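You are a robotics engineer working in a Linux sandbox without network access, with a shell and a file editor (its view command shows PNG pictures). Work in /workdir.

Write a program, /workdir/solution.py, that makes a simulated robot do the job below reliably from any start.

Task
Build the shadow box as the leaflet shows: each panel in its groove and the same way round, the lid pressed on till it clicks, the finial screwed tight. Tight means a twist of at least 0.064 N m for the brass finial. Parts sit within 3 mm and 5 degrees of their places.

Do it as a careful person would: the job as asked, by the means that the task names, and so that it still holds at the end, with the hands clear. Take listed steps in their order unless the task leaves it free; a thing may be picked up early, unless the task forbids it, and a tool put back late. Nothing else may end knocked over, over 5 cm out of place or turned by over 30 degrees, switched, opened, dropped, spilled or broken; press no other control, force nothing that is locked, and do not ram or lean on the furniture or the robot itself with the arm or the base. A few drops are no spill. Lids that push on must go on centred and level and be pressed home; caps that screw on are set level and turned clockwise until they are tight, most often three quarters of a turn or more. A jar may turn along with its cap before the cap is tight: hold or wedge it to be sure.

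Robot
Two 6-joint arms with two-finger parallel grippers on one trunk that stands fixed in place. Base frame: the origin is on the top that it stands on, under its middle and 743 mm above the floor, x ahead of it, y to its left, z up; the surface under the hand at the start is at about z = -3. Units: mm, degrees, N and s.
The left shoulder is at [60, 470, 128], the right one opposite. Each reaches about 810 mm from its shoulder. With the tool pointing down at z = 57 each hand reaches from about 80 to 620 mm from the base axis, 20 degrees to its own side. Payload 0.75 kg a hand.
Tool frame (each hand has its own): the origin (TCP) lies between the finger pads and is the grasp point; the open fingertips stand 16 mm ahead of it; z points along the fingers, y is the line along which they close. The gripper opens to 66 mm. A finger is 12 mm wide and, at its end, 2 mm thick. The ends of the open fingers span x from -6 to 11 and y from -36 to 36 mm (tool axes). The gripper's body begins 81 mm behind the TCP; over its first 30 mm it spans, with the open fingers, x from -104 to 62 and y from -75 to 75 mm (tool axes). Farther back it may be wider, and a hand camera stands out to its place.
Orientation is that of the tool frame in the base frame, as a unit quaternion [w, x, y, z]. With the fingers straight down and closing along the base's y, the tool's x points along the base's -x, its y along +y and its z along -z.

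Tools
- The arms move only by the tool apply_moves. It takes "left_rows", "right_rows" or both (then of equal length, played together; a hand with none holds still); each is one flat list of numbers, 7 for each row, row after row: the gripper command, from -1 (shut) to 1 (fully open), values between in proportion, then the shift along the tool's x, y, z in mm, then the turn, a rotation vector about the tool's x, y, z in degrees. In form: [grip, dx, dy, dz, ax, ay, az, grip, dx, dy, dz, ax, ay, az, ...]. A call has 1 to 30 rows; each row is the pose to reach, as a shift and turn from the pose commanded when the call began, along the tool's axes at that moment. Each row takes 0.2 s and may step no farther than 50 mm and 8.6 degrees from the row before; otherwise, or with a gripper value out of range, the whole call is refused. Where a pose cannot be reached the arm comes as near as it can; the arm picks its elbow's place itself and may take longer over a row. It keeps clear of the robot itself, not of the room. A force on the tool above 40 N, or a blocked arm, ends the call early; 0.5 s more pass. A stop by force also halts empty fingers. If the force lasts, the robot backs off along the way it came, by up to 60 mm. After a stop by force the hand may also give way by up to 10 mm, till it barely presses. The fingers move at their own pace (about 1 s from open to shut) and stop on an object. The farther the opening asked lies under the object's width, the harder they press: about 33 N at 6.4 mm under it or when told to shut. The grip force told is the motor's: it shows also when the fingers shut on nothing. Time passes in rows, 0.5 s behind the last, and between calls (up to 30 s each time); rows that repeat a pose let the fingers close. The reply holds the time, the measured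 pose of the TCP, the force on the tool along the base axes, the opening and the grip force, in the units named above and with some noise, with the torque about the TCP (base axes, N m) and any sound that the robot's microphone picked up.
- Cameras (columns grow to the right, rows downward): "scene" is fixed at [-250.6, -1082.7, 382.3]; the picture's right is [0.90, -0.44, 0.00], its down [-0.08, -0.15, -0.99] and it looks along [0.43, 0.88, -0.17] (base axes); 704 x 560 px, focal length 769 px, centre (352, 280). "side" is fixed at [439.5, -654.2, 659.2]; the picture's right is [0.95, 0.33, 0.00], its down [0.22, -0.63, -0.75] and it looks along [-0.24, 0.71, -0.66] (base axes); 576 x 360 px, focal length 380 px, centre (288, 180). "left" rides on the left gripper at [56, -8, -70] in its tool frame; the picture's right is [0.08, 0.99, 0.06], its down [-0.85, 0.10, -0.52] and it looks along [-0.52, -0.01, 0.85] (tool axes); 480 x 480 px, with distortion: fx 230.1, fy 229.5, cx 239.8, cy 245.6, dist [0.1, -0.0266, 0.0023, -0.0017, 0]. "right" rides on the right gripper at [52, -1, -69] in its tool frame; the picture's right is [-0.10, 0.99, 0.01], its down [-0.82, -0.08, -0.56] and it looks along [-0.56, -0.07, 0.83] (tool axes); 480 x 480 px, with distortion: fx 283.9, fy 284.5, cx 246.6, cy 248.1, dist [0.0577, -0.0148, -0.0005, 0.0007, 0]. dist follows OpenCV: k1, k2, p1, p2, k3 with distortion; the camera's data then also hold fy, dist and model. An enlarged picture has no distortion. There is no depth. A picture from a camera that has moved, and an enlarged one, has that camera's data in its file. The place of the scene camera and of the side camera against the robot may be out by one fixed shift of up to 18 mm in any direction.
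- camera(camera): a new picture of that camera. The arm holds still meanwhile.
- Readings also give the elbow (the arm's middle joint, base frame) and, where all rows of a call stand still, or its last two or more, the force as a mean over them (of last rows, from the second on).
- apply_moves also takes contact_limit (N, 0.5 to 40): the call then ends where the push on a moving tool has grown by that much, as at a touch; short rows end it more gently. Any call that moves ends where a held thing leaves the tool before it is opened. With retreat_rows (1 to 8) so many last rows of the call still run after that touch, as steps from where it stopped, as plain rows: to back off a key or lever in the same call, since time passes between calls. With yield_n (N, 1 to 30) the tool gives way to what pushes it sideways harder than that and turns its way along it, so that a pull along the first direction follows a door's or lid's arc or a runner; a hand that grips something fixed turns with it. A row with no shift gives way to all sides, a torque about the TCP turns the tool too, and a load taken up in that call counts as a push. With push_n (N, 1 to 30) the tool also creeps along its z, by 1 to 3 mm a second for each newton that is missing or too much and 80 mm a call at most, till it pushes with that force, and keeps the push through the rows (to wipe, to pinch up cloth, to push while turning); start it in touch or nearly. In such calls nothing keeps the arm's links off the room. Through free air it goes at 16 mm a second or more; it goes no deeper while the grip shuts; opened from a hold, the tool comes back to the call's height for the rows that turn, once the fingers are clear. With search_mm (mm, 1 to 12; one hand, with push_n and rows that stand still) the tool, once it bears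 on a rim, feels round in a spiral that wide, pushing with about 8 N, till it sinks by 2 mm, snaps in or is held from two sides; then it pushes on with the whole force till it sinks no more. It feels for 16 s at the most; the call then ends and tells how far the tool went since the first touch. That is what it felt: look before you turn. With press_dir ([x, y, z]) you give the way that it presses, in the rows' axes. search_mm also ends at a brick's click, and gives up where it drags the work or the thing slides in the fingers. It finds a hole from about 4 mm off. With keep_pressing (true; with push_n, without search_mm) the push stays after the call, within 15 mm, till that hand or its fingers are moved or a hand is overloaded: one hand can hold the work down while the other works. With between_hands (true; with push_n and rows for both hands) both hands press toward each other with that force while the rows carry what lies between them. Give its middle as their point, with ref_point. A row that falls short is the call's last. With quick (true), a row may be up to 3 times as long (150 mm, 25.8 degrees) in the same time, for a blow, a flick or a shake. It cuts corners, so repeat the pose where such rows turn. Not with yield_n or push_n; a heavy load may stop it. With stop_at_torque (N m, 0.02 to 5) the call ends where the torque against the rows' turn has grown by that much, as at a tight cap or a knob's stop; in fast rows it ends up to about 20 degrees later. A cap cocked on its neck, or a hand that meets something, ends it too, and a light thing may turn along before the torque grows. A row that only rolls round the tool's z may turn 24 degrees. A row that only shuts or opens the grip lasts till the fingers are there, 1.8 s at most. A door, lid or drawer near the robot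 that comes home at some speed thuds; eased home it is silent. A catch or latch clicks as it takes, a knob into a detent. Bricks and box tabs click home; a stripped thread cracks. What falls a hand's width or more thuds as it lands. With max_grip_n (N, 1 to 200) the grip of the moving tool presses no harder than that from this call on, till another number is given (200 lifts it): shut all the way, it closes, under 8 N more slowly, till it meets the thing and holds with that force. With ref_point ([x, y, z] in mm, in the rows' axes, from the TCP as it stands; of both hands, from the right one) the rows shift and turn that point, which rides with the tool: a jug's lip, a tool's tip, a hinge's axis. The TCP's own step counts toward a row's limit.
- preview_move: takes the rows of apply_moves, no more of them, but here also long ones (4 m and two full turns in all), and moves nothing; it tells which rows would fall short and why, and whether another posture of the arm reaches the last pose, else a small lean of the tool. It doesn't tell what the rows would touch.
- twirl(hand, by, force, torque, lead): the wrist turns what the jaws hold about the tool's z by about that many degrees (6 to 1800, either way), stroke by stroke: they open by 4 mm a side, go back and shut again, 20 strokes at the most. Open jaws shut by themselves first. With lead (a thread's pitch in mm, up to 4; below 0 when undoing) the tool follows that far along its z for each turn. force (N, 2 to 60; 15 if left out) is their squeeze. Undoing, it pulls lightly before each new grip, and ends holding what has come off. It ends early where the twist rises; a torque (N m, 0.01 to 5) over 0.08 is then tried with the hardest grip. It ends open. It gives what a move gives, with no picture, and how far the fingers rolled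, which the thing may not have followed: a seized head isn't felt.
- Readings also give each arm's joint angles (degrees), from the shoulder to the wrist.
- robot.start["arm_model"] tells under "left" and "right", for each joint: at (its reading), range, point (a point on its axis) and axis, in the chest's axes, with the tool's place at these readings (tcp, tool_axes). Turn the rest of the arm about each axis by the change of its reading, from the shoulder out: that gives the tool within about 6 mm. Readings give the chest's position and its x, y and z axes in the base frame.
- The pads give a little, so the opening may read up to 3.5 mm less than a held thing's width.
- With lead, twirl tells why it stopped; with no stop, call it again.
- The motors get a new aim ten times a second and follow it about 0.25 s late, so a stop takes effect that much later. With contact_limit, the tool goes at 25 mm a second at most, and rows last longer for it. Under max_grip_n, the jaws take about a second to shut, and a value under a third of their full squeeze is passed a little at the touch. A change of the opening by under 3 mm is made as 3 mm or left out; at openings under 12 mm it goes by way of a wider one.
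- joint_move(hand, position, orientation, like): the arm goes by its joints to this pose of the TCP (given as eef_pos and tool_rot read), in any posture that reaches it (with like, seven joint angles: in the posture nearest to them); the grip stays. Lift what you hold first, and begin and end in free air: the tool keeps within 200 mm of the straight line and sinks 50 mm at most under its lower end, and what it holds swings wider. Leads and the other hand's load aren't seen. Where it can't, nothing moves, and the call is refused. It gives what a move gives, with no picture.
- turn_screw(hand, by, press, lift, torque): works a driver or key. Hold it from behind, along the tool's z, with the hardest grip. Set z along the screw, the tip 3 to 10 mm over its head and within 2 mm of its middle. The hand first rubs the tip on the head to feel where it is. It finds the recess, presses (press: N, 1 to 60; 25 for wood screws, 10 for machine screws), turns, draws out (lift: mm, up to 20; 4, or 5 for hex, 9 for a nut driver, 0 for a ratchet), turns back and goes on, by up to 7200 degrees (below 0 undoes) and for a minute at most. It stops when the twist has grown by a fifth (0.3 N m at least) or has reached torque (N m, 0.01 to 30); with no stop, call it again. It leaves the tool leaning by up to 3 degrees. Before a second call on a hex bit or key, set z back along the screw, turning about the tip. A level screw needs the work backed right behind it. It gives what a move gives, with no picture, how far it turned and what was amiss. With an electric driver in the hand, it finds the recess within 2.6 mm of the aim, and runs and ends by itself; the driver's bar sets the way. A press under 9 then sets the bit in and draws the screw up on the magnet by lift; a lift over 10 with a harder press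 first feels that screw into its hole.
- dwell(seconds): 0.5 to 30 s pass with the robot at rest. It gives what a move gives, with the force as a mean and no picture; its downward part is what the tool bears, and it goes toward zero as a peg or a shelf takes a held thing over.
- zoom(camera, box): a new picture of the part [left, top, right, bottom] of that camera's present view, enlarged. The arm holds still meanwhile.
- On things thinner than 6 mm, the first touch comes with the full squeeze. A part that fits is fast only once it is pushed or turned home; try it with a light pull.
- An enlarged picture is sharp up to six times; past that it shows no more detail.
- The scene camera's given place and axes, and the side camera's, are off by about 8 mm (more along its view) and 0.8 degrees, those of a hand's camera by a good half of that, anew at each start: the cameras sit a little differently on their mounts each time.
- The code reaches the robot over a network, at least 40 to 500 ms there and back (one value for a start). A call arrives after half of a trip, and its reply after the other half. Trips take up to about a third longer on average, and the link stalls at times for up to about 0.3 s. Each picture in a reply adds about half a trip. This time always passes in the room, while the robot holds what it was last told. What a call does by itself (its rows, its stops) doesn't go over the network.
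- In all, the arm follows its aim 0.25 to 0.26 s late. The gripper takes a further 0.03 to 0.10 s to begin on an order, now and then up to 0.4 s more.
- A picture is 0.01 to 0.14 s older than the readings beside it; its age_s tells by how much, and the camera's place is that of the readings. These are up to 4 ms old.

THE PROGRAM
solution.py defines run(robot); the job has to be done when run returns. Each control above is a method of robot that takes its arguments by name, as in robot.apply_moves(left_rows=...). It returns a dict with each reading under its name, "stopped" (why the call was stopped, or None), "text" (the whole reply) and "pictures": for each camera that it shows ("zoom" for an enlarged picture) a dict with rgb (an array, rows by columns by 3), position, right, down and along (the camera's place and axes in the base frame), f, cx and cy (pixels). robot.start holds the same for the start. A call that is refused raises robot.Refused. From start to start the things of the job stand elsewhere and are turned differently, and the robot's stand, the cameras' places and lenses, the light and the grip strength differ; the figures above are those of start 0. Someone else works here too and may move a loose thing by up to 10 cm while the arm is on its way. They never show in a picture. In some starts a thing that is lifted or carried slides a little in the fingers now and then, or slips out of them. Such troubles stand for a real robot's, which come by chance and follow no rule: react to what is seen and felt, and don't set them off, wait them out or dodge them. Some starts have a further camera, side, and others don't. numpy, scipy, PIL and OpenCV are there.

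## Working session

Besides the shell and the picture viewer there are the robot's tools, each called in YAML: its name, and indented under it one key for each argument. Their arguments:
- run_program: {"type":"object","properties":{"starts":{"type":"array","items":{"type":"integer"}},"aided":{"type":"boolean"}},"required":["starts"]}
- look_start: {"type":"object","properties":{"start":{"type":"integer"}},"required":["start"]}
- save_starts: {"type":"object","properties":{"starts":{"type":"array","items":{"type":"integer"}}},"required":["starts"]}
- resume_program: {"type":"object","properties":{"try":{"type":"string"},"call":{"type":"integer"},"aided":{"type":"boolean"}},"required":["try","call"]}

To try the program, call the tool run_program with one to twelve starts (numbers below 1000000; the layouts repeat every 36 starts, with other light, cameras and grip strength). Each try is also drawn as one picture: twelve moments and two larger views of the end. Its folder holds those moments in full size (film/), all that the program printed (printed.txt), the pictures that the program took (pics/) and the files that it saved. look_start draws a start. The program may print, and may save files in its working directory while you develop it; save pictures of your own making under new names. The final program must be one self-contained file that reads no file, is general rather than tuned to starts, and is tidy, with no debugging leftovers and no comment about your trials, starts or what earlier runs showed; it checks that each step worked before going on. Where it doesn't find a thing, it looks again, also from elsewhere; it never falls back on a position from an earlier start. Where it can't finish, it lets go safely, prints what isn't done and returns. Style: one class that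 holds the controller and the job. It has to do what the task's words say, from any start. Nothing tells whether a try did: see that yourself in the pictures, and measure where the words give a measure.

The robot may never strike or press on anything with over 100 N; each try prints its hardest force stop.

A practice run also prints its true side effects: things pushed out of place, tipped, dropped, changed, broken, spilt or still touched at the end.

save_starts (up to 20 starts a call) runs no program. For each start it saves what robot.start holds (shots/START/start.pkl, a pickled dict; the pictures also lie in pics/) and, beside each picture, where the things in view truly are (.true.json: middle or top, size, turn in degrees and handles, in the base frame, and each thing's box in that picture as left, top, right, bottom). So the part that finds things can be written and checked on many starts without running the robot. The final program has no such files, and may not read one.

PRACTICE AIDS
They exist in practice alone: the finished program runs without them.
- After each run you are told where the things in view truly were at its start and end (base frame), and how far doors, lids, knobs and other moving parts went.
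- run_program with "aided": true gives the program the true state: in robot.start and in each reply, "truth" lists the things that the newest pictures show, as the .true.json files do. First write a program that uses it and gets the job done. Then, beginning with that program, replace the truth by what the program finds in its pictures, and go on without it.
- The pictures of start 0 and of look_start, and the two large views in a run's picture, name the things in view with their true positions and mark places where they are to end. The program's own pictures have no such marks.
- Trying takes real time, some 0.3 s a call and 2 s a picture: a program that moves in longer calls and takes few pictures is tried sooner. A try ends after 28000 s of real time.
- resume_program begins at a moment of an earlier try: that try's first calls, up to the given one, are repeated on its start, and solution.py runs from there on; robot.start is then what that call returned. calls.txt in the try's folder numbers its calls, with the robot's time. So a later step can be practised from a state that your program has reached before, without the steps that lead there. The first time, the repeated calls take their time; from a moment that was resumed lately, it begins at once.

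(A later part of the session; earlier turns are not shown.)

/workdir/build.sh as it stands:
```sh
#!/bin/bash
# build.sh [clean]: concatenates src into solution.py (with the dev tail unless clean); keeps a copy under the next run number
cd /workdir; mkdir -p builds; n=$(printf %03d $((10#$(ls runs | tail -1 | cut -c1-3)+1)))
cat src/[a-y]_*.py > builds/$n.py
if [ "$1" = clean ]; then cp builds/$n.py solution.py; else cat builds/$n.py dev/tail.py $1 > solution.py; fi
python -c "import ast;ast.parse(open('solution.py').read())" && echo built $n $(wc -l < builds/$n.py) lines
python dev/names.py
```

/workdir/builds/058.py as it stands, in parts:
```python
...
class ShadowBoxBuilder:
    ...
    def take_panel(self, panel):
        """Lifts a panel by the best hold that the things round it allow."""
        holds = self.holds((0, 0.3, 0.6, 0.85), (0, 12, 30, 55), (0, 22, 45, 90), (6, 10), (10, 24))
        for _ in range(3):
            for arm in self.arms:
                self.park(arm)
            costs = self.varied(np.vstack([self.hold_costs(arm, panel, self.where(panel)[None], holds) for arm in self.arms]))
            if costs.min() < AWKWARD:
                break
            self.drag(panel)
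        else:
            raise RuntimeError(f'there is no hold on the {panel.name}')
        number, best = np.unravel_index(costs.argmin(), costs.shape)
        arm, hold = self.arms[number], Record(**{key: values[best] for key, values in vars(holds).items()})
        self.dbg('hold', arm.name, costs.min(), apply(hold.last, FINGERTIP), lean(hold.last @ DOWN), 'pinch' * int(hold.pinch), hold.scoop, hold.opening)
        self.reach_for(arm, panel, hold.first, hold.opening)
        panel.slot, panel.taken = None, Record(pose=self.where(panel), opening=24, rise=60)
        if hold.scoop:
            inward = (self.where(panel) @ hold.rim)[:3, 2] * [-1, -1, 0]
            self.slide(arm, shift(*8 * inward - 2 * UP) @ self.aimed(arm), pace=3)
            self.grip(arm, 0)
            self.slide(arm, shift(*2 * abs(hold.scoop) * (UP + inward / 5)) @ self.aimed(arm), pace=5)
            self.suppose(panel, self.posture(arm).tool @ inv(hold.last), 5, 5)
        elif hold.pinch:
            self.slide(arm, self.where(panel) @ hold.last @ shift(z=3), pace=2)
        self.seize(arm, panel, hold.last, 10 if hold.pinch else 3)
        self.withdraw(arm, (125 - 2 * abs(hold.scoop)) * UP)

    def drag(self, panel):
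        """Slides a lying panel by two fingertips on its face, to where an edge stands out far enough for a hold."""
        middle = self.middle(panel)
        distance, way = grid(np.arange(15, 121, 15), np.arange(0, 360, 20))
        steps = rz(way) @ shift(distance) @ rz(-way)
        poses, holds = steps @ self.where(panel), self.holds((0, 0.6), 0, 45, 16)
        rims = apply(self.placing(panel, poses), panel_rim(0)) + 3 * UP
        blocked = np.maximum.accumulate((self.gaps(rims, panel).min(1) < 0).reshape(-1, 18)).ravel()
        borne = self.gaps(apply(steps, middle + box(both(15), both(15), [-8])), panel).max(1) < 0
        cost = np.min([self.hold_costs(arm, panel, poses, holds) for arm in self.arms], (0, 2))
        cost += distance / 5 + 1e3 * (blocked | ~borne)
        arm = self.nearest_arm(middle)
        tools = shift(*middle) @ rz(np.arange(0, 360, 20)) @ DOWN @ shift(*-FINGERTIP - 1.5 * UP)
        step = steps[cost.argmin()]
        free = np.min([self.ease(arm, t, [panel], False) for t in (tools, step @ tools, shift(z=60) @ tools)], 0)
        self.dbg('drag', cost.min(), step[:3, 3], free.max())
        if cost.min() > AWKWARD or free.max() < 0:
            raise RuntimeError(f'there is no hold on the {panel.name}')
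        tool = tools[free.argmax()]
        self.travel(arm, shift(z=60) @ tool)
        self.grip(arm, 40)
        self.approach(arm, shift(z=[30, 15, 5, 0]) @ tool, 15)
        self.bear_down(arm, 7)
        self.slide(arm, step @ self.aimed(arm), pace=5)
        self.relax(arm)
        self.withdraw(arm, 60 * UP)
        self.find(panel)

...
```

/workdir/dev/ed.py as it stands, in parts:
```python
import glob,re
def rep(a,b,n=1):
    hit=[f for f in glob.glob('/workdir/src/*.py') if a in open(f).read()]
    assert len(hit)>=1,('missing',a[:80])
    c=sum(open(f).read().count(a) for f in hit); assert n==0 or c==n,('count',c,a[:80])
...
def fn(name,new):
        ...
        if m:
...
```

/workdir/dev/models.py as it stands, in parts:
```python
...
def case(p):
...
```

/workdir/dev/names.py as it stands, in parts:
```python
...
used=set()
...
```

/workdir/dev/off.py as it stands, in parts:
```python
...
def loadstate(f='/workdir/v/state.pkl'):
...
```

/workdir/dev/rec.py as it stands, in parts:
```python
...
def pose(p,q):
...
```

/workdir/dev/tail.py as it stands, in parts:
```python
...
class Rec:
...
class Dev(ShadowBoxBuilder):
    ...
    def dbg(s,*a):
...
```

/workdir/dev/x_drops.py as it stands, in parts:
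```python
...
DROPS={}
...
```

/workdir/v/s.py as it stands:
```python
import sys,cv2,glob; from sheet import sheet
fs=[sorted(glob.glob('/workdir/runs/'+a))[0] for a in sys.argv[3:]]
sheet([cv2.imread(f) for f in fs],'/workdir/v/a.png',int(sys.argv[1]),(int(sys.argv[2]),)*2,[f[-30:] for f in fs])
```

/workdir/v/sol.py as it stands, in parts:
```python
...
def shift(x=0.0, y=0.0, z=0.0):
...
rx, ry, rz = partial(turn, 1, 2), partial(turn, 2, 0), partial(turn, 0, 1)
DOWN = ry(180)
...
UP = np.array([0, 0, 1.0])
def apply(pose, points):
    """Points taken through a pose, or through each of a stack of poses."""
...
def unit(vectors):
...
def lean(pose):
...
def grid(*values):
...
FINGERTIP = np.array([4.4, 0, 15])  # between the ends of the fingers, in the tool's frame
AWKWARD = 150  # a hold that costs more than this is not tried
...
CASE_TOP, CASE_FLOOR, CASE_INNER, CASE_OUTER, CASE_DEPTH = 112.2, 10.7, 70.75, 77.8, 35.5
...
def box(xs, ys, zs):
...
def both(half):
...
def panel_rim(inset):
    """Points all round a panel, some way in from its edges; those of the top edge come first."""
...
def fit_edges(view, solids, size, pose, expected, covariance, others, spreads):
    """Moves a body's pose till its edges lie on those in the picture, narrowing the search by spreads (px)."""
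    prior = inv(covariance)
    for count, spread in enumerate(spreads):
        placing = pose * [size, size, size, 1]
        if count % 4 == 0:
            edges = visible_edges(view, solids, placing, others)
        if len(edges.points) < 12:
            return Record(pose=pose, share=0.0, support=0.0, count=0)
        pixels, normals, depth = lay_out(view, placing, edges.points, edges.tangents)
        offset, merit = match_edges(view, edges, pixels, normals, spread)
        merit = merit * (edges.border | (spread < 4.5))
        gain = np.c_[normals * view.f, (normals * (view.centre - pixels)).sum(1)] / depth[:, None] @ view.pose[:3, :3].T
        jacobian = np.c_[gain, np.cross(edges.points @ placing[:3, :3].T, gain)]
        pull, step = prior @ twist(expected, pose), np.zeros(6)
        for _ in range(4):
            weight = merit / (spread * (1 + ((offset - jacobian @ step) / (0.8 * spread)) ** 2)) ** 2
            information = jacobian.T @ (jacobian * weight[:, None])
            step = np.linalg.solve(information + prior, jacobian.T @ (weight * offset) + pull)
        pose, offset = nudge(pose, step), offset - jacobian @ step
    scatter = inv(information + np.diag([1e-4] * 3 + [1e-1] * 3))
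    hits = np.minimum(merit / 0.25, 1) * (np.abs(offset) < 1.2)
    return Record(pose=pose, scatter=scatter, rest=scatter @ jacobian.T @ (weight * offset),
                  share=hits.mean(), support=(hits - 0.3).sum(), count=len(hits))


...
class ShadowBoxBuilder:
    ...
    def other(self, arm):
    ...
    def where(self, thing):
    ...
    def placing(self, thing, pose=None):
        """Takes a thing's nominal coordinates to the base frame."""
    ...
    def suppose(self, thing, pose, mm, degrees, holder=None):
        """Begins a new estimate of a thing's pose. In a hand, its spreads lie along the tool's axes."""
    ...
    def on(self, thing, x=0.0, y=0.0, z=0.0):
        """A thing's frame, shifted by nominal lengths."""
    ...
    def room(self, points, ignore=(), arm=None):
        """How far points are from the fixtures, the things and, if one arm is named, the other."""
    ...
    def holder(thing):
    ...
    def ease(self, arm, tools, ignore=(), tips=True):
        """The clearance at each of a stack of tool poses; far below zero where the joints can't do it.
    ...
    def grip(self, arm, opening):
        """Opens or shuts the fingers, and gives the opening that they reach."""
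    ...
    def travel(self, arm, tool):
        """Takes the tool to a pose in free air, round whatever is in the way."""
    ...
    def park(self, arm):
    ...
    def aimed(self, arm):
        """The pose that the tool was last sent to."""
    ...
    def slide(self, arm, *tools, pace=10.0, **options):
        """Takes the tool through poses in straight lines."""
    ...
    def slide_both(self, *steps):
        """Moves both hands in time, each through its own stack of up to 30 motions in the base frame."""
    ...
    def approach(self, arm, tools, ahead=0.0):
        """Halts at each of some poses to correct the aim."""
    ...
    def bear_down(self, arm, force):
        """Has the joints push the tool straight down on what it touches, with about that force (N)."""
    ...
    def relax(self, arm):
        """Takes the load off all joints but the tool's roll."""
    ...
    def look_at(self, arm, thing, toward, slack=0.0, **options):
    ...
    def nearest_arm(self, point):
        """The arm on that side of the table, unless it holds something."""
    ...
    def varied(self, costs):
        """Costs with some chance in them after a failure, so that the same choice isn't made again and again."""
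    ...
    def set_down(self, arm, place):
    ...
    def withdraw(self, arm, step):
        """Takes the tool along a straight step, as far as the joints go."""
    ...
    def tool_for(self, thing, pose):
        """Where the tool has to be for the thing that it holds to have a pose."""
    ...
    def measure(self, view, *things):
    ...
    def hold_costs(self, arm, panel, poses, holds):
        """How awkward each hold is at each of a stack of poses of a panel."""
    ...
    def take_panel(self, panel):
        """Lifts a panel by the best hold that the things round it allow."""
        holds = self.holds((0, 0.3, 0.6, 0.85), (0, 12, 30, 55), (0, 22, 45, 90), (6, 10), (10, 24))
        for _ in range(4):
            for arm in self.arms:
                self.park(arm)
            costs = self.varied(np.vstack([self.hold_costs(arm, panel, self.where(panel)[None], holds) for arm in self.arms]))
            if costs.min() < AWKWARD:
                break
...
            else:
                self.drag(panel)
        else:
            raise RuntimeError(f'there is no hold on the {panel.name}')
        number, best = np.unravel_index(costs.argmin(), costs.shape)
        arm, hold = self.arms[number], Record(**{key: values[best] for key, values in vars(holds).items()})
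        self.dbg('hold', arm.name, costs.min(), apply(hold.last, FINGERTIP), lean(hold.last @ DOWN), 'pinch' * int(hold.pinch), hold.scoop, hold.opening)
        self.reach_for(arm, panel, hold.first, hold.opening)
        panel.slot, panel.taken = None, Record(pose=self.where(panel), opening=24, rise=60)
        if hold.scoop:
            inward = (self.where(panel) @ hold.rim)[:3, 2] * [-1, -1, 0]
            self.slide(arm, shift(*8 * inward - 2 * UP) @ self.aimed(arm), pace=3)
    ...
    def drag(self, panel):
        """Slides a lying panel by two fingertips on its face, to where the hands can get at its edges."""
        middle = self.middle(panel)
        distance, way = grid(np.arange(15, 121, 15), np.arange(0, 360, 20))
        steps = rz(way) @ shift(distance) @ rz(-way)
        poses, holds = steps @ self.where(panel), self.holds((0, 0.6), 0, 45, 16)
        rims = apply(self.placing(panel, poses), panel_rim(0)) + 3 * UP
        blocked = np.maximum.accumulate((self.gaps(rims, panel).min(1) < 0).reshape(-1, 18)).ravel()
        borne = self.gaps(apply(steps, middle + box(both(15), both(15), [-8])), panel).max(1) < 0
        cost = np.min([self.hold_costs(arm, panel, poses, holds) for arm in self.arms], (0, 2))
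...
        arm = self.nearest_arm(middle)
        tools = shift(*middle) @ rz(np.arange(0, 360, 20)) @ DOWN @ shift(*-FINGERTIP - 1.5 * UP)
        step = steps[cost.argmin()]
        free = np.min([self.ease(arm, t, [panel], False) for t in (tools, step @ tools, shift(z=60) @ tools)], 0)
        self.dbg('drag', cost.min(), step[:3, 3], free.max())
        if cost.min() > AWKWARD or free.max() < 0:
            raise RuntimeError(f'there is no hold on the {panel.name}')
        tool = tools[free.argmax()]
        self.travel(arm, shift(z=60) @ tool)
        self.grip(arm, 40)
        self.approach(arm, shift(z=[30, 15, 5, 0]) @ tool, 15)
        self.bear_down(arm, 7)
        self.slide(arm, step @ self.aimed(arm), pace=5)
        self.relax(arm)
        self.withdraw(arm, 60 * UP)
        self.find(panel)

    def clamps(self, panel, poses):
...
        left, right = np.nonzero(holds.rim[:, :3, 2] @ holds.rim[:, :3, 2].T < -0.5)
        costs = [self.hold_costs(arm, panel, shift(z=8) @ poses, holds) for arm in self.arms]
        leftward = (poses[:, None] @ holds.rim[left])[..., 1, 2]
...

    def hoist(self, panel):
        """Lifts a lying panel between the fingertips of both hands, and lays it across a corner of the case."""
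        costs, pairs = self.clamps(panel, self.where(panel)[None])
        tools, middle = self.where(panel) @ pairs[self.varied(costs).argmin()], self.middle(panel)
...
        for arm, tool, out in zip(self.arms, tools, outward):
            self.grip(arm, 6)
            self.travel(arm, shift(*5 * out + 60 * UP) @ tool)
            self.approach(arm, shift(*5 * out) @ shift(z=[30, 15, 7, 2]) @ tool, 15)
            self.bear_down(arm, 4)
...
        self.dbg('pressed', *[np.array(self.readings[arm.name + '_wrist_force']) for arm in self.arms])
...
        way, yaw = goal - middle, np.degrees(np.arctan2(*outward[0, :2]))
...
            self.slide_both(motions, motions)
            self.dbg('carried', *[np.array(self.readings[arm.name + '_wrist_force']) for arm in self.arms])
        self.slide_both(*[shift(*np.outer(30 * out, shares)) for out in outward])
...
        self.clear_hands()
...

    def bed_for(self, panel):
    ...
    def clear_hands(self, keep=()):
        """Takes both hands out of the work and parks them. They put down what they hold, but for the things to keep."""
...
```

```bash
cd /workdir && grep -v see runs/058_start233/log.txt | cut -c1-170
```

```text
[198 t444] > hoist sky panel cpu 0 scale 1.0629
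[205 t456]   approach [0.1 1.9 2.9 0. ] [ 1.2  0.6 -0.  -0.3] [ 0.9  0.  -0.2 -0.2] [ 0.1  0.4 -0.1 -0.1]
[213 t468]   approach [ 0.9 -2.3  2.8  0.2] [-0.2  3.3 -2.1 -0. ] [ 1.5 -1.4  0.7 -0.1] [ 1.1 -0.8  0.9  0.1]
[215 t471] down [ 0.1 -0.5  5.4] [0.8 0.7 4.8]
[217 t476] pressed [-5.  14.   9.3] [ -6.8 -15.8  11.4]
[219 t482] carried [-0.1  6.5 -1.8] [-1.1 -6.9 -2.8]
[221 t488] carried [ 3.1  6.  -0.3] [ 2.6 -6.2 -0.2]
[223 t494] carried [ 0.2 12.   7.3] [ -1.6 -14.8  14. ]
[225 t500] > clear_hands cpu 0 scale 1.0629
[231 t510] > find sky panel cpu 0 scale 1.0629
[254 t548] located [239.6  -9.  117.4] 90.25 true [239.0, -9.0, 119.0] 90
```

```bash
cd /workdir && cat > v/e.py <<'E'
from ed import *
fn('clamps','''    def clamps(self, panel, poses):
        """Ways to press on opposite edges of a panel that lies flat on the table: costs at each pose, and both tools."""
        holds = self.holds(0, 0, (50, 62), 0, 6)
        left, right = np.nonzero(holds.rim[:, :3, 2] @ holds.rim[:, :3, 2].T < -0.5)
        costs = [self.hold_costs(arm, panel, shift(z=8) @ poses, holds) for arm in self.arms]
        leftward = (poses[:, None] @ holds.rim[left])[..., 1, 2]
        unfit = (leftward < 0) | (self.middle(panel)[2] > self.table + 4.5)
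        return np.maximum(costs[0][:, left], costs[1][:, right]) - 20 * leftward + 1e3 * unfit, holds.first[np.c_[left, right]]
''')
fn('hoist','''    def hoist(self, panel):
        """Lifts a lying panel between the fingertips of both hands, and lays it across a corner of the case."""
        costs, pairs = self.clamps(panel, self.where(panel)[None])
        tools, middle = self.where(panel) @ pairs[self.varied(costs).argmin()], self.middle(panel)
        outward, shares = unit((apply(tools, FINGERTIP[None])[:, 0] - middle) * [1, 1, 0]), np.linspace(0, 1, 25)
        for arm, tool, out in zip(self.arms, tools, outward):
            self.grip(arm, 6)
            self.travel(arm, shift(*5 * out + 60 * UP) @ tool)
            self.approach(arm, shift(*5 * out) @ shift(z=[30, 15, 7, 2]) @ tool, 15)
            self.bear_down(arm, 4)
        self.slide_both(*[shift(*np.outer(-19 * out, shares)) for out in outward])
        self.dbg('pressed', *[np.array(self.readings[arm.name + '_wrist_force']) for arm in self.arms])
        goal = min([self.on(self.case, x, 10, CASE_TOP + 1.5)[:3, 3] for x in both(45)], key=lambda p: norm(p - middle))
        way, yaw = goal - middle, np.degrees(np.arctan2(*outward[0, :2]))
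        across = shift(*(middle + np.outer(shares, way)).T[:2]) @ rz(shares * yaw) @ shift(*-middle[:2])
        for motions in shift(z=shares * (way[2] + 22)), across, shift(z=-17 * shares):
            self.slide_both(motions, motions)
            self.dbg('carried', *[np.array(self.readings[arm.name + '_wrist_force']) for arm in self.arms])
        self.slide_both(*[shift(*np.outer(30 * out, shares)) for out in outward])
        self.suppose(panel, shift(z=way[2]) @ across[-1] @ self.where(panel), (5, 5, 1), (0.5, 0.5, 5))
        self.clear_hands()
        self.measure(self.look_at(self.nearest_arm(goal), panel, UP, 20), panel)
''')
rep('''        for _ in range(3):
            for arm in self.arms:
                self.park(arm)
            costs = self.varied(''','''        for _ in range(4):
            for arm in self.arms:
                self.park(arm)
            costs = self.varied(''')
rep('''                break
            self.drag(panel)
''','''                break
            if self.clamps(panel, self.where(panel)[None])[0].min() < AWKWARD:
                self.hoist(panel)
            else:
                self.drag(panel)
''')
rep('''        cost += distance / 5 + 1e3 * (blocked | ~borne)
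''','''        cost = np.minimum(cost, self.clamps(panel, poses)[0].min(1)) + distance / 5 + 1e3 * (blocked | ~borne)
''')
rep("to where an edge stands out far enough for a hold.","to where the hands can get at its edges.")
E
./py v/e.py; cat > v/cov.py <<'E'
import re,glob,sys,time
from off import *
np.set_printoptions(precision=0,suppress=True)
g=np.random.default_rng(0); tot={}
class Stop(Exception): pass
for run in sorted(glob.glob('/workdir/runs/054*'))[::2]:
    L=open(run+'/log.txt').read()
    for k,name in (0,'sky'),(5,'clear'):
        n=re.findall(r'\[(\d+) t\d+\] > fit_panel '+name,L)[0]; B,_=loadstate(f'{run[14:]}/state{n}.pkl'); p=B.panels[k]
        for a in B.arms:
            T=shift(240,290*a.side,330)@DOWN; B.readings[a.name+'_eef_pos']=T[:3,3]; B.readings[a.name+'_tool_rot']=[0,0,1,0]; a.opening=13
        m0=B.middle(p); c=B.middle(B.case); out=''; B.dbg=lambda *a:None
        def tr(*a): raise Stop
        B.travel=tr; cnt=0
        while cnt<5:
            xy=(m0+(c-m0)*g.random())[:2]+g.normal(0,60,2); pose=shift(*xy,B.table+1.5)@rz(g.uniform(0,360))@rx(90)@shift(z=50*B.scale)
            if B.room(apply(B.placing(p,pose),np.vstack([panel_rim(0),panel_rim(20),p.skin]))+3*UP,[p]).min()<0: continue
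            cnt+=1; B.suppose(p,pose,1,1)
            if B.clamps(p,pose[None])[0].min()<AWKWARD: r='H'
            else:
                try: B.drag(p)
                except Stop: r='D'
                except RuntimeError: r='x'
            tot[r]=tot.get(r,0)+1; out+=f' {r}{xy if r=="x" else ""}'
        print(run[-3:],name,out,flush=True)
print(tot)
E
time ./py v/cov.py
```

```text
Traceback (most recent call last):
  File "/workdir/v/cov.py", line 9, in <module>
    n=re.findall(r'\[(\d+) t\d+\] > fit_panel '+name,L)[0]; B,_=loadstate(f'{run[14:]}/state{n}.pkl'); p=B.panels[k]
                                                                ~~~~~~~~~^^^^^^^^^^^^^^^^^^^^^^^^^^^^
  File "/workdir/dev/off.py", line 58, in loadstate
    D,a,st=pickle.load(open(f,'rb')); B=ShadowBoxBuilder(Record(start=st)); B.__dict__.update(D); return B,a
                       ~~~~^^^^^^^^
FileNotFoundError: [Errno 2] No such file or directory: '054_start228/state152.pkl'

real	0m0.465s
user	0m0.299s
sys	0m0.063s
```

```bash
cd /workdir && sed -i 's/{run\[14:\]}/{run}/' v/cov.py && time ./py v/cov.py
```

```text
228 sky  x[380. -37.] D D D H
228 clear  D D D H x[521. 373.]
230 sky  x[266. 102.] x[ 480. -246.] x[ 457. -257.] x[378. -35.] x[ 451. -272.]
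230 clear  x[186. 148.] x[137. 134.] H D D
232 sky  x[292. 112.] x[263. 147.] x[101. 128.] x[270. 138.] x[302. 155.]
232 clear  x[154. 122.] x[303. 150.] x[137. 142.] x[ 84. 109.] x[115. 143.]
234 sky  x[147. 116.] D x[292. 103.] D x[281. 113.]
234 clear  x[ 464. -304.] x[ 471. -292.] D x[ 358. -421.] H
236 sky  x[  50. -182.] x[ 113. -126.] D x[ 123. -148.] x[344. -15.]
236 clear  x[314.  94.] x[ 15. 136.] x[316. 102.] x[299. 117.] D
238 sky  x[  10. -107.] x[340. -78.] x[344. -76.] x[112. 116.] x[352. -56.]
238 clear  D x[134. 195.] x[ 82. 188.] x[124. 149.] x[123. 178.]
{'x': 42, 'D': 14, 'H': 4}
real	0m50.327s
user	0m44.885s
sys	0m5.418s
```

```bash
cd /workdir && cat > v/e.py <<'E'
from ed import *
fn('drag','''    def drag(self, panel):
        """Slides a lying panel by two fingertips on its face, round the other things, to where its edges can be had."""
        middle, normal, holds = self.middle(panel), self.random.normal, self.holds((0, 0.6), 0, 45, 16)
        arm, rim = self.nearest_arm(middle), apply(self.placing(panel), panel_rim(0)) + 4 * UP

        def motion(places):
            x, y, yaw = np.moveaxis(places, -1, 0)
            return shift(x, y) @ rz(yaw) @ shift(*-middle[:2])

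        start = np.r_[middle[:2], 0]
        ends = np.vstack([normal(start, (55, 55, 15), (250, 3)), normal((340, 0, 0), (50, 60, 40), (500, 3))])
        borne = self.gaps(apply(motion(ends), middle + box(both(15), both(15), [-8])), panel).max(1) < 0
        ends = ends[borne & (self.gaps(apply(motion(ends), rim), panel).min(1) > 0)]
        poses = motion(ends) @ self.where(panel)
        costs = np.hstack([self.hold_costs(each, panel, poses, holds) for each in self.arms] + [self.clamps(panel, poses)[0]])
        costs = costs.min(1) + norm(ends - start, axis=1) / 10
        yaw, tilt = grid(np.arange(0, 360, 20), (0, -20, 20))
        tools = shift(*middle + 1.5 * UP) @ rz(yaw) @ ry(tilt) @ DOWN @ shift(*-FINGERTIP)
        for end in ends[np.argsort(costs)][np.sort(costs) < AWKWARD][:40]:
            bends = normal((start + end) / 2, norm(end - start) / 4, (60, 3))
            paths = motion(np.hstack([np.linspace(start, bends, 8, axis=1), np.linspace(bends, end, 8, axis=1)]))
            gaps = self.gaps(apply(paths, rim), panel)
            path = paths[np.minimum(gaps, 2).sum((1, 2)).argmax()]
            passed = np.concatenate([path, shift(z=60) @ path[[0, -1]]])
            free = self.ease(arm, passed[:, None] @ tools, [panel], False).min(0)
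            if self.gaps(apply(path, rim), panel).min() > -2 and free.max() > -4:
                break
        else:
            raise RuntimeError(f'there is no hold on the {panel.name}')
        tool = tools[np.argmax(np.minimum(free, -2) - np.abs(tilt) / 20)]
        self.dbg('drag', start, end, free.max(), lean(tool @ DOWN))
        self.travel(arm, shift(z=60) @ tool)
        self.grip(arm, 40)
        self.approach(arm, shift(z=[30, 15, 5, 0]) @ tool, 15)
        for step in path[1:] @ inv(path[:-1]):
            self.bear_down(arm, 6)
            self.slide(arm, step @ self.aimed(arm), pace=5)
        self.suppose(panel, path[-1] @ self.where(panel), (8, 8, 1), (0.5, 0.5, 10))
        self.relax(arm)
        self.withdraw(arm, 60 * UP)
        self.measure(self.look_at(arm, panel, UP, 30), panel)
''')
E
./py v/e.py; time ./py v/cov.py
```

```text
228 sky  D D D D H
228 clear  D D D H D
230 sky  D x[ 480. -246.] x[ 457. -257.] D x[ 451. -272.]
230 clear  x[186. 148.] x[137. 134.] H D D
232 sky  x[292. 112.] x[263. 147.] x[101. 128.] D D
232 clear  D D D D x[115. 143.]
234 sky  D D D D D
234 clear  x[ 464. -304.] x[ 471. -292.] D x[ 358. -421.] H
236 sky  D x[ 113. -126.] D x[ 123. -148.] x[344. -15.]
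236 clear  x[314.  94.] D x[316. 102.] x[299. 117.] D
238 sky  D x[340. -78.] x[344. -76.] D x[352. -56.]
238 clear  x[ 88. 102.] x[134. 195.] D x[124. 149.] x[123. 178.]
{'D': 31, 'H': 4, 'x': 25}
real	0m51.494s
user	0m46.622s
sys	0m4.850s
```

```bash
cd /workdir && python - <<'E'
s=open('v/cov.py').read()
s=s.replace("except RuntimeError: r='x'","""except RuntimeError:
                    l=sys.exc_info()[2].tb_next.tb_frame.f_locals
                    r='x_end' if l['costs'].min()>=AWKWARD else 'x_tool' if l['free'].max()<-4 else 'x_path'
                    if r=='x_end': r+=str(int(min(l['costs'].min(),1000)//500))""").replace('if r=="x"','if r[0]=="x"')
open('v/cov.py','w').write(s)
E
./py v/cov.py
```

```text
228 sky  D D D D H
228 clear  D D D H D
230 sky  D x_path[ 480. -246.] x_path[ 457. -257.] D x_path[ 451. -272.]
230 clear  x_path[186. 148.] x_path[137. 134.] H D D
232 sky  x_end2[292. 112.] x_end2[263. 147.] x_end2[101. 128.] D D
232 clear  D D D D x_path[115. 143.]
234 sky  D D D D D
234 clear  x_path[ 464. -304.] x_path[ 471. -292.] D x_path[ 358. -421.] H
236 sky  D x_end2[ 113. -126.] D x_end2[ 123. -148.] x_end2[344. -15.]
236 clear  x_end2[314.  94.] D x_end2[316. 102.] x_path[299. 117.] D
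238 sky  D x_end2[340. -78.] x_end2[344. -76.] D x_end2[352. -56.]
238 clear  x_tool[ 88. 102.] x_tool[134. 195.] D x_tool[124. 149.] x_tool[123. 178.]
{'D': 31, 'H': 4, 'x_path': 10, 'x_end2': 11, 'x_tool': 4}
```

```bash
cd /workdir && sed -i 's/self.holds(0, 0, (50, 62), 0, 6)/self.holds(0, 0, (50, 58, 66), 0, 6)/; s/normal((340, 0, 0), (50, 60, 40), (500, 3))/normal((350, 0, 0), (45, 60, 50), (1000, 3))/; s/grid(np.arange(0, 360, 20), (0, -20, 20))/grid(np.arange(0, 360, 20), (0, -15, 15, -30, 30))/' src/g_fallen.py && time ./py v/cov.py | tail -1
```

```text
{'D': 36, 'H': 7, 'x_tool': 4, 'x_path': 9, 'x_end2': 4}
real	1m27.546s
user	1m15.863s
sys	0m11.037s
```

```bash
cd /workdir && sed '/^def plan_drops/,$d' dev/x_drops.py > dev/x2.py && cat >> dev/x2.py <<'E'
def lay_flat(B,panel):
    "dev: takes a panel and lets it fall flat at a place"
    m0=B.middle(panel); c=B.middle(B.case)
    B.take_panel(panel); arm=B.holder(panel); B.park(B.other(arm))
    g=B.random; n=3000; XY=(m0+(c-m0)*g.random((n,1)))[:,:2]+g.normal(0,70,(n,2))
    poses=rz(g.uniform(0,360,n))@ry(58)@rz(90+180*g.integers(0,2,n))@DOWN@panel.spot.pose
    m=apply(B.placing(panel,poses),panel.middle[None])[:,0]; h=apply(B.placing(panel,poses),panel.skin)[...,2].min(1)
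    poses=shift(XY[:,0]-m[:,0],XY[:,1]-m[:,1],B.table+3-h)@poses
    ok=(B.ease(arm,B.tool_for(panel,shift(z=15)@poses))>8)&(B.ease(arm,B.tool_for(panel,shift(z=60)@poses))>8)&(B.room(apply(B.placing(panel,poses),panel.skin)*[1,1,0]+(B.table+5)*UP,[panel]).min(1)>12)
    B.set_down(arm,poses[ok.argmax()]); B.park(arm)
FLAT=['sky panel','clear pane']
_fp=Dev.fit_panel
def fp(s,p):
    if p.name in FLAT:
        FLAT.remove(p.name); lay_flat(s,p); raise RuntimeError('dev drop')
    return _fp(s,p)
Dev.fit_panel=fp; Dev.send=dropping
def run(robot):
    s=Dev(Rec(robot)); s.log=open('log.txt','w'); s.truth={}
    g=np.random.default_rng(int(abs(sum(robot.start['left_wrist_force'])*1000+robot.start['left_eef_pos'][0]*10)))
    DROPS['lid']=int(g.integers(6,28))
    import builtins; pr=builtins.print; said=set()
    def p(*a,**k):
        if k: return pr(*a,**k)
        if 'dev drop' not in str(a) and str(a) not in said: said.add(str(a)); pr(*a)
    globals()['print']=p
    s.run()
E
./build.sh dev/x2.py
```

```text
built 059 2120 lines
```

run_program:
  starts: [240,241,242,243,244,245,246,247]
  aided: true

```text
start 240: the simulator could not run this start; take another

start 241: the program ran to its end; ended at 1575 s after 708 calls; force stops 0; side effects: none; picture: runs/059_start241/film.png
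truly, at the start (base frame, mm): grooved case middle [278.0, 66.0, 56.0], turned 37.0 degrees; sky panel middle [383.0, -227.0, 53.0], turned 67.0 degrees; hills panel middle [306.0, -194.0, 53.0], turned 67.0 degrees; village panel middle [421.0, 304.0, 53.0], turned 90.0 degrees; forest panel middle [345.0, -211.0, 53.0], turned 67.0 degrees; stag panel middle [317.0, 303.0, 53.0], turned 91.0 degrees; clear pane middle [369.0, 303.0, 53.0], turned 91.0 degrees; gabled lid middle [175.0, -235.0, 37.0], turned 43.0 degrees; brass finial middle [171.0, 351.0, 7.0], turned 60.0 degrees; slotted board middle [343.0, 303.0, 5.0], turned -90.0 degrees; panel board middle [302.0, -192.0, 5.0], turned -113.0 degrees; shadow box leaflet middle [558.0, 15.0, 129.0], turned -92.0 degrees
truly, at the end (base frame, mm): grooved case middle [179.0, -1.0, 56.0], turned -180.0 degrees; sky panel middle [397.0, -384.0, -2.0], turned -178.0 degrees; hills panel middle [306.0, -195.0, 53.0], turned 67.0 degrees; village panel middle [421.0, 304.0, 53.0], turned 90.0 degrees; forest panel middle [345.0, -211.0, 53.0], turned 67.0 degrees; stag panel middle [317.0, 303.0, 53.0], turned 91.0 degrees; clear pane middle [369.0, 303.0, 53.0], turned 91.0 degrees; gabled lid middle [174.0, -235.0, 37.0], turned 43.0 degrees; brass finial middle [171.0, 351.0, 7.0], turned 60.0 degrees; slotted board middle [343.0, 303.0, 5.0], turned -90.0 degrees; panel board middle [302.0, -193.0, 5.0], turned -113.0 degrees
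bring the case within reach: stopped in row 8 (left hand): the held thing left the tool; the commanded pose is now the measured one
fit the sky panel: there is no hold on the sky panel
Not done: fit the sky panel, fit the hills panel, fit the village panel, fit the forest panel, fit the stag panel, fit the clear pane, press the lid on, check the lid, set the finial on, screw the finial tight

start 242: the simulator could not run this start; take another

start 243: the program ran to its end; ended at 1564 s after 694 calls; force stops 0; side effects: none; picture: runs/059_start243/film.png
truly, at the start (base frame, mm): grooved case middle [242.0, 0.0, 49.0], turned -90.0 degrees; sky panel middle [292.0, 249.0, 46.0], turned 101.0 degrees; hills panel middle [213.0, 233.0, 46.0], turned 101.0 degrees; village panel middle [311.0, -249.0, 46.0], turned 85.0 degrees; forest panel middle [252.0, 241.0, 46.0], turned 101.0 degrees; stag panel middle [211.0, -241.0, 46.0], turned 85.0 degrees; clear pane middle [261.0, -245.0, 46.0], turned 85.0 degrees; gabled lid middle [119.0, -216.0, 32.0], turned -58.0 degrees; brass finial middle [167.0, 348.0, 2.0], turned 45.0 degrees; panel board middle [208.0, 232.0, 0.0], turned -79.0 degrees; slotted board middle [236.0, -243.0, 0.0], turned -95.0 degrees; tree board middle [259.0, -727.0, -1.0], turned -150.0 degrees; shadow box leaflet middle [480.0, -84.0, 124.0], turned -92.0 degrees
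truly, at the end (base frame, mm): grooved case middle [200.0, 7.0, 49.0], turned 1.0 degrees; sky panel middle [395.0, 338.0, -7.0], turned -3.0 degrees; hills panel middle [213.0, 234.0, 46.0], turned 101.0 degrees; village panel middle [311.0, -249.0, 46.0], turned 85.0 degrees; forest panel middle [252.0, 241.0, 46.0], turned 101.0 degrees; stag panel middle [211.0, -241.0, 46.0], turned 85.0 degrees; clear pane middle [261.0, -245.0, 46.0], turned 85.0 degrees; gabled lid middle [119.0, -216.0, 32.0], turned -58.0 degrees; brass finial middle [167.0, 348.0, 2.0], turned 45.0 degrees; slotted board middle [236.0, -243.0, 0.0], turned -95.0 degrees; panel board middle [208.0, 233.0, 0.0], turned -79.0 degrees; shadow box leaflet middle [480.0, -84.0, 124.0], turned -92.0 degrees
fit the sky panel: there is no hold on the sky panel
Not done: fit the sky panel, fit the hills panel, fit the village panel, fit the forest panel, fit the stag panel, fit the clear pane, press the lid on, check the lid, set the finial on, screw the finial tight

start 244: the simulator could not run this start; take another

start 245: the program ran to its end; ended at 1830 s after 682 calls; force stops 0; side effects: none; picture: runs/059_start245/film.png
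truly, at the start (base frame, mm): grooved case middle [295.0, 73.0, 55.0], turned 159.0 degrees; sky panel middle [231.0, -285.0, 52.0], turned 57.0 degrees; hills panel middle [344.0, 252.0, 52.0], turned -105.0 degrees; village panel middle [264.0, 274.0, 52.0], turned 75.0 degrees; forest panel middle [188.0, -257.0, 52.0], turned -123.0 degrees; stag panel middle [304.0, 263.0, 52.0], turned -105.0 degrees; clear pane middle [145.0, -229.0, 52.0], turned -123.0 degrees; gabled lid middle [406.0, 235.0, 40.0], turned -105.0 degrees; brass finial middle [202.0, 299.0, 6.0], turned -162.0 degrees; panel board middle [349.0, 250.0, 5.0], turned 75.0 degrees; slotted board middle [210.0, -271.0, 5.0], turned 57.0 degrees; shadow box leaflet middle [543.0, -92.0, 129.0], turned -106.0 degrees
truly, at the end (base frame, mm): grooved case middle [295.0, 73.0, 55.0], turned 159.0 degrees; sky panel middle [231.0, -285.0, 52.0], turned 57.0 degrees; hills panel middle [344.0, 252.0, 52.0], turned -105.0 degrees; village panel middle [264.0, 274.0, 52.0], turned 75.0 degrees; forest panel middle [188.0, -257.0, 52.0], turned -123.0 degrees; stag panel middle [304.0, 263.0, 52.0], turned -105.0 degrees; clear pane middle [145.0, -229.0, 52.0], turned -123.0 degrees; gabled lid middle [406.0, 235.0, 40.0], turned -105.0 degrees; brass finial middle [202.0, 299.0, 6.0], turned -162.0 degrees; slotted board middle [210.0, -271.0, 5.0], turned 57.0 degrees; panel board middle [349.0, 250.0, 5.0], turned 75.0 degrees; shadow box leaflet middle [543.0, -92.0, 129.0], turned -106.0 degrees
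find the case: the case was not seen well enough
Not done: find the case, find the parts, bring the case within reach, fit the sky panel, fit the hills panel, fit the village panel, fit the forest panel, fit the stag panel, fit the clear pane, press the lid on, check the lid, set the finial on, screw the finial tight

start 246: the program ran to its end; ended at 1682 s after 754 calls; force stops 0; side effects: none; picture: runs/059_start246/film.png
truly, at the start (base frame, mm): grooved case middle [269.0, 58.0, 52.0], turned 158.0 degrees; sky panel middle [289.0, -293.0, 49.0], turned 80.0 degrees; hills panel middle [215.0, -280.0, 49.0], turned 80.0 degrees; village panel middle [382.0, 231.0, 49.0], turned 81.0 degrees; forest panel middle [252.0, -286.0, 49.0], turned 80.0 degrees; stag panel middle [290.0, 245.0, 49.0], turned 81.0 degrees; clear pane middle [336.0, 238.0, 49.0], turned 81.0 degrees; gabled lid middle [158.0, -269.0, 38.0], turned 80.0 degrees; brass finial middle [169.0, 327.0, 8.0], turned 137.0 degrees; shadow box leaflet middle [499.0, -75.0, 131.0], turned -102.0 degrees; slotted board middle [313.0, 242.0, 6.0], turned -99.0 degrees; panel board middle [211.0, -279.0, 6.0], turned -100.0 degrees
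truly, at the end (base frame, mm): grooved case middle [198.0, -2.0, 52.0], turned -180.0 degrees; sky panel middle [352.0, -453.0, 0.0], turned -39.0 degrees; hills panel middle [215.0, -280.0, 49.0], turned 80.0 degrees; village panel middle [382.0, 231.0, 49.0], turned 81.0 degrees; forest panel middle [251.0, -287.0, 49.0], turned 80.0 degrees; stag panel middle [290.0, 245.0, 49.0], turned 81.0 degrees; clear pane middle [336.0, 238.0, 49.0], turned 81.0 degrees; gabled lid middle [157.0, -269.0, 38.0], turned 80.0 degrees; brass finial middle [169.0, 327.0, 8.0], turned 137.0 degrees; panel board middle [210.0, -279.0, 6.0], turned -100.0 degrees; slotted board middle [313.0, 242.0, 6.0], turned -99.0 degrees; shadow box leaflet middle [499.0, -75.0, 131.0], turned -102.0 degrees
bring the case within reach: stopped in row 5 (right hand): the held thing left the tool; the commanded pose is now the measured one
bring the case within reach: stopped in row 4 (right hand): the held thing left the tool; the commanded pose is now the measured one
fit the sky panel: there is no hold on the sky panel
Not done: fit the sky panel, fit the hills panel, fit the village panel, fit the forest panel, fit the stag panel, fit the clear pane, press the lid on, check the lid, set the finial on, screw the finial tight

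start 247: the simulator could not run this start; take another
```

```bash
cd /workdir; free -m | head -2; df -h . | tail -1; for s in 240 242 244 247; do echo $s $(ls runs/059_start$s 2>/dev/null | wc -l); tail -2 runs/059_start$s/log.txt 2>/dev/null| cut -c1-140; done; head -36 runs/059_start245/log.txt | cut -c1-130; ./py v/s.py 3 480 $(cd runs; ls 059_start245/o*_x.jpg | head -6)
```

```text
               total        used        free      shared  buff/cache   available
Mem:            3984         362        3453          13         441        3622
/dev/vda        252G   20G   62G  24% /
240 56
[961 t2269] carried [ 1.   6.3 -2.3] [-0.6 -5.6 -2.8]
[962 t2275] carried [2.3 5.  0.2] [ -0.8 -10.8  -0.3]
242 50
[1024 t2324] > hoist clear pane cpu 251 scale 0.9255
[1030 t2336]   approach [-1.2  5.5  4.1 -0.6] [0.7 0.2 1.2 0.1] [ 0.3  0.   1.2 -0.1] [ 0.6 -0.2  0.7 -0. ]
244 36
[1007 t2508]   see 996 r clear pane 1.00 201 [ 0.1 -0.  -0.1 -0.1 -0.3 -0. ] misfit 0.90
[1007 t2508] > find sky panel cpu 298 scale 1.0105
247 70
[991 t2181]   see 991 l forest panel 0.70 544 [-0.1 -0.1  0.   0.1 -0.  -0. ] misfit 0.65
[991 t2181]   see 991 l case 0.94 187 [ 0.   0.   0.   0.   0.  -0.1] misfit 1.18
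[0 t0] > calibrate cpu 0 scale 1.0000
[32 t57] > find case cpu 0 scale 1.0000
[32 t57]   see 31 r case 0.82 291 [ 0.9  0.2  1.3 -0.   0.   5.5] misfit 9.06
[32 t57]   MISS 17 l case 0.51 293 [0. 0. 0. 0. 0. 0.]
[32 t57]   see 14 l case 0.65 285 [-1.5 17.4 -5.5 -0.   0.   0.1] misfit 4.73
[32 t57]   see 28 r case 0.80 207 [-0.  -1.1 -1.8 -0.   0.   0.2] misfit 0.24
[32 t57]   see 22 r case 0.82 126 [ 1.8  1.5 -0.4 -0.  -0.   0.5] misfit 0.33
[32 t57]   see 25 r case 0.81 92 [-0.5 -1.4  0.  -0.   0.   0. ] misfit 0.78
[32 t57]   MISS 11 l case 0.30 103 [0. 0. 0. 0. 0. 0.]
[32 t57]   MISS 8 l case 0.52 104 [0. 0. 0. 0. 0. 0.]
[32 t57] > find leaflet cpu 14 scale 1.0199
[32 t57]   see 25 r leaflet 0.81 207 [ 3.  -0.8  0.   0.  -0.   1.4] misfit 1.40
[32 t57]   see 31 r leaflet 0.78 197 [-0.5  1.6  1.6 -0.  -0.   0.2] misfit 0.52
[32 t57]   see 22 r leaflet 0.92 150 [-0.5 -1.9 -0.8  0.  -0.   0. ] misfit 1.64
[32 t57]   see 28 r leaflet 0.86 151 [-0.9 -2.5  0.5 -0.   0.  -0. ] misfit 0.88
[32 t57]   see 17 l leaflet 0.74 151 [-4.   3.4  1.2 -0.  -0.   0.6] misfit 0.52
[32 t57]   see 14 l leaflet 0.96 58 [ 1.7 -1.1 -0.5  0.  -0.  -0.2] misfit 0.82
[32 t57]   MISS 11 l leaflet 0.26 82 [0. 0. 0. 0. 0. 0.]
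[32 t57]   MISS 8 l leaflet 0.52 36 [0. 0. 0. 0. 0. 0.]
[42 t97] > find case cpu 16 scale 1.0000
[42 t97]   see 41 r case 0.90 503 [-0.2  1.   2.5 -0.   0.   0.1] misfit 0.85
[42 t97]   see 31 r case 0.81 292 [ 0.3 -3.4 -0.9  0.   0.  -0.3] misfit 0.41
[42 t97]   see 28 r case 0.92 171 [-0.1 -0.2  0.  -0.  -0.   0. ] misfit 0.35
[42 t97]   see 14 l case 0.65 286 [ 0.2  3.8 -2.7 -0.   0.   0.2] misfit 1.59
[42 t97]   see 17 l case 0.63 294 [ 3.  -0.5  0.7 -0.   0.  -0. ] misfit 3.38
[42 t97]   see 22 r case 0.82 128 [-0.4 -1.   0.1 -0.   0.  -0. ] misfit 0.42
[42 t97]   MISS 36 l case 0.38 460 [0. 0. 0. 0. 0. 0.]
[42 t97]   see 25 r case 0.83 86 [-0.1 -0.1  0.  -0.   0.  -0. ] misfit 0.48
[42 t97]   MISS 11 l case 0.03 69 [0. 0. 0. 0. 0. 0.]
[42 t97]   MISS 8 l case 0.29 97 [0. 0. 0. 0. 0. 0.]
[47 t124]   MISS 47 l case 0.51 342 [0. 0. 0. 0. 0. 0.]
[52 t139]   MISS 52 l case 0.44 603 [0. 0. 0. 0. 0. 0.]
[57 t154]   MISS 57 l case 0.54 556 [0. 0. 0. 0. 0. 0.]
[62 t170]   MISS 62 l case 0.34 606 [0. 0. 0. 0. 0. 0.]
[65 t176]   MISS 65 l case 0.45 630 [0. 0. 0. 0. 0. 0.]
[68 t183]   MISS 68 l case 0.39 733 [0. 0. 0. 0. 0. 0.]
```

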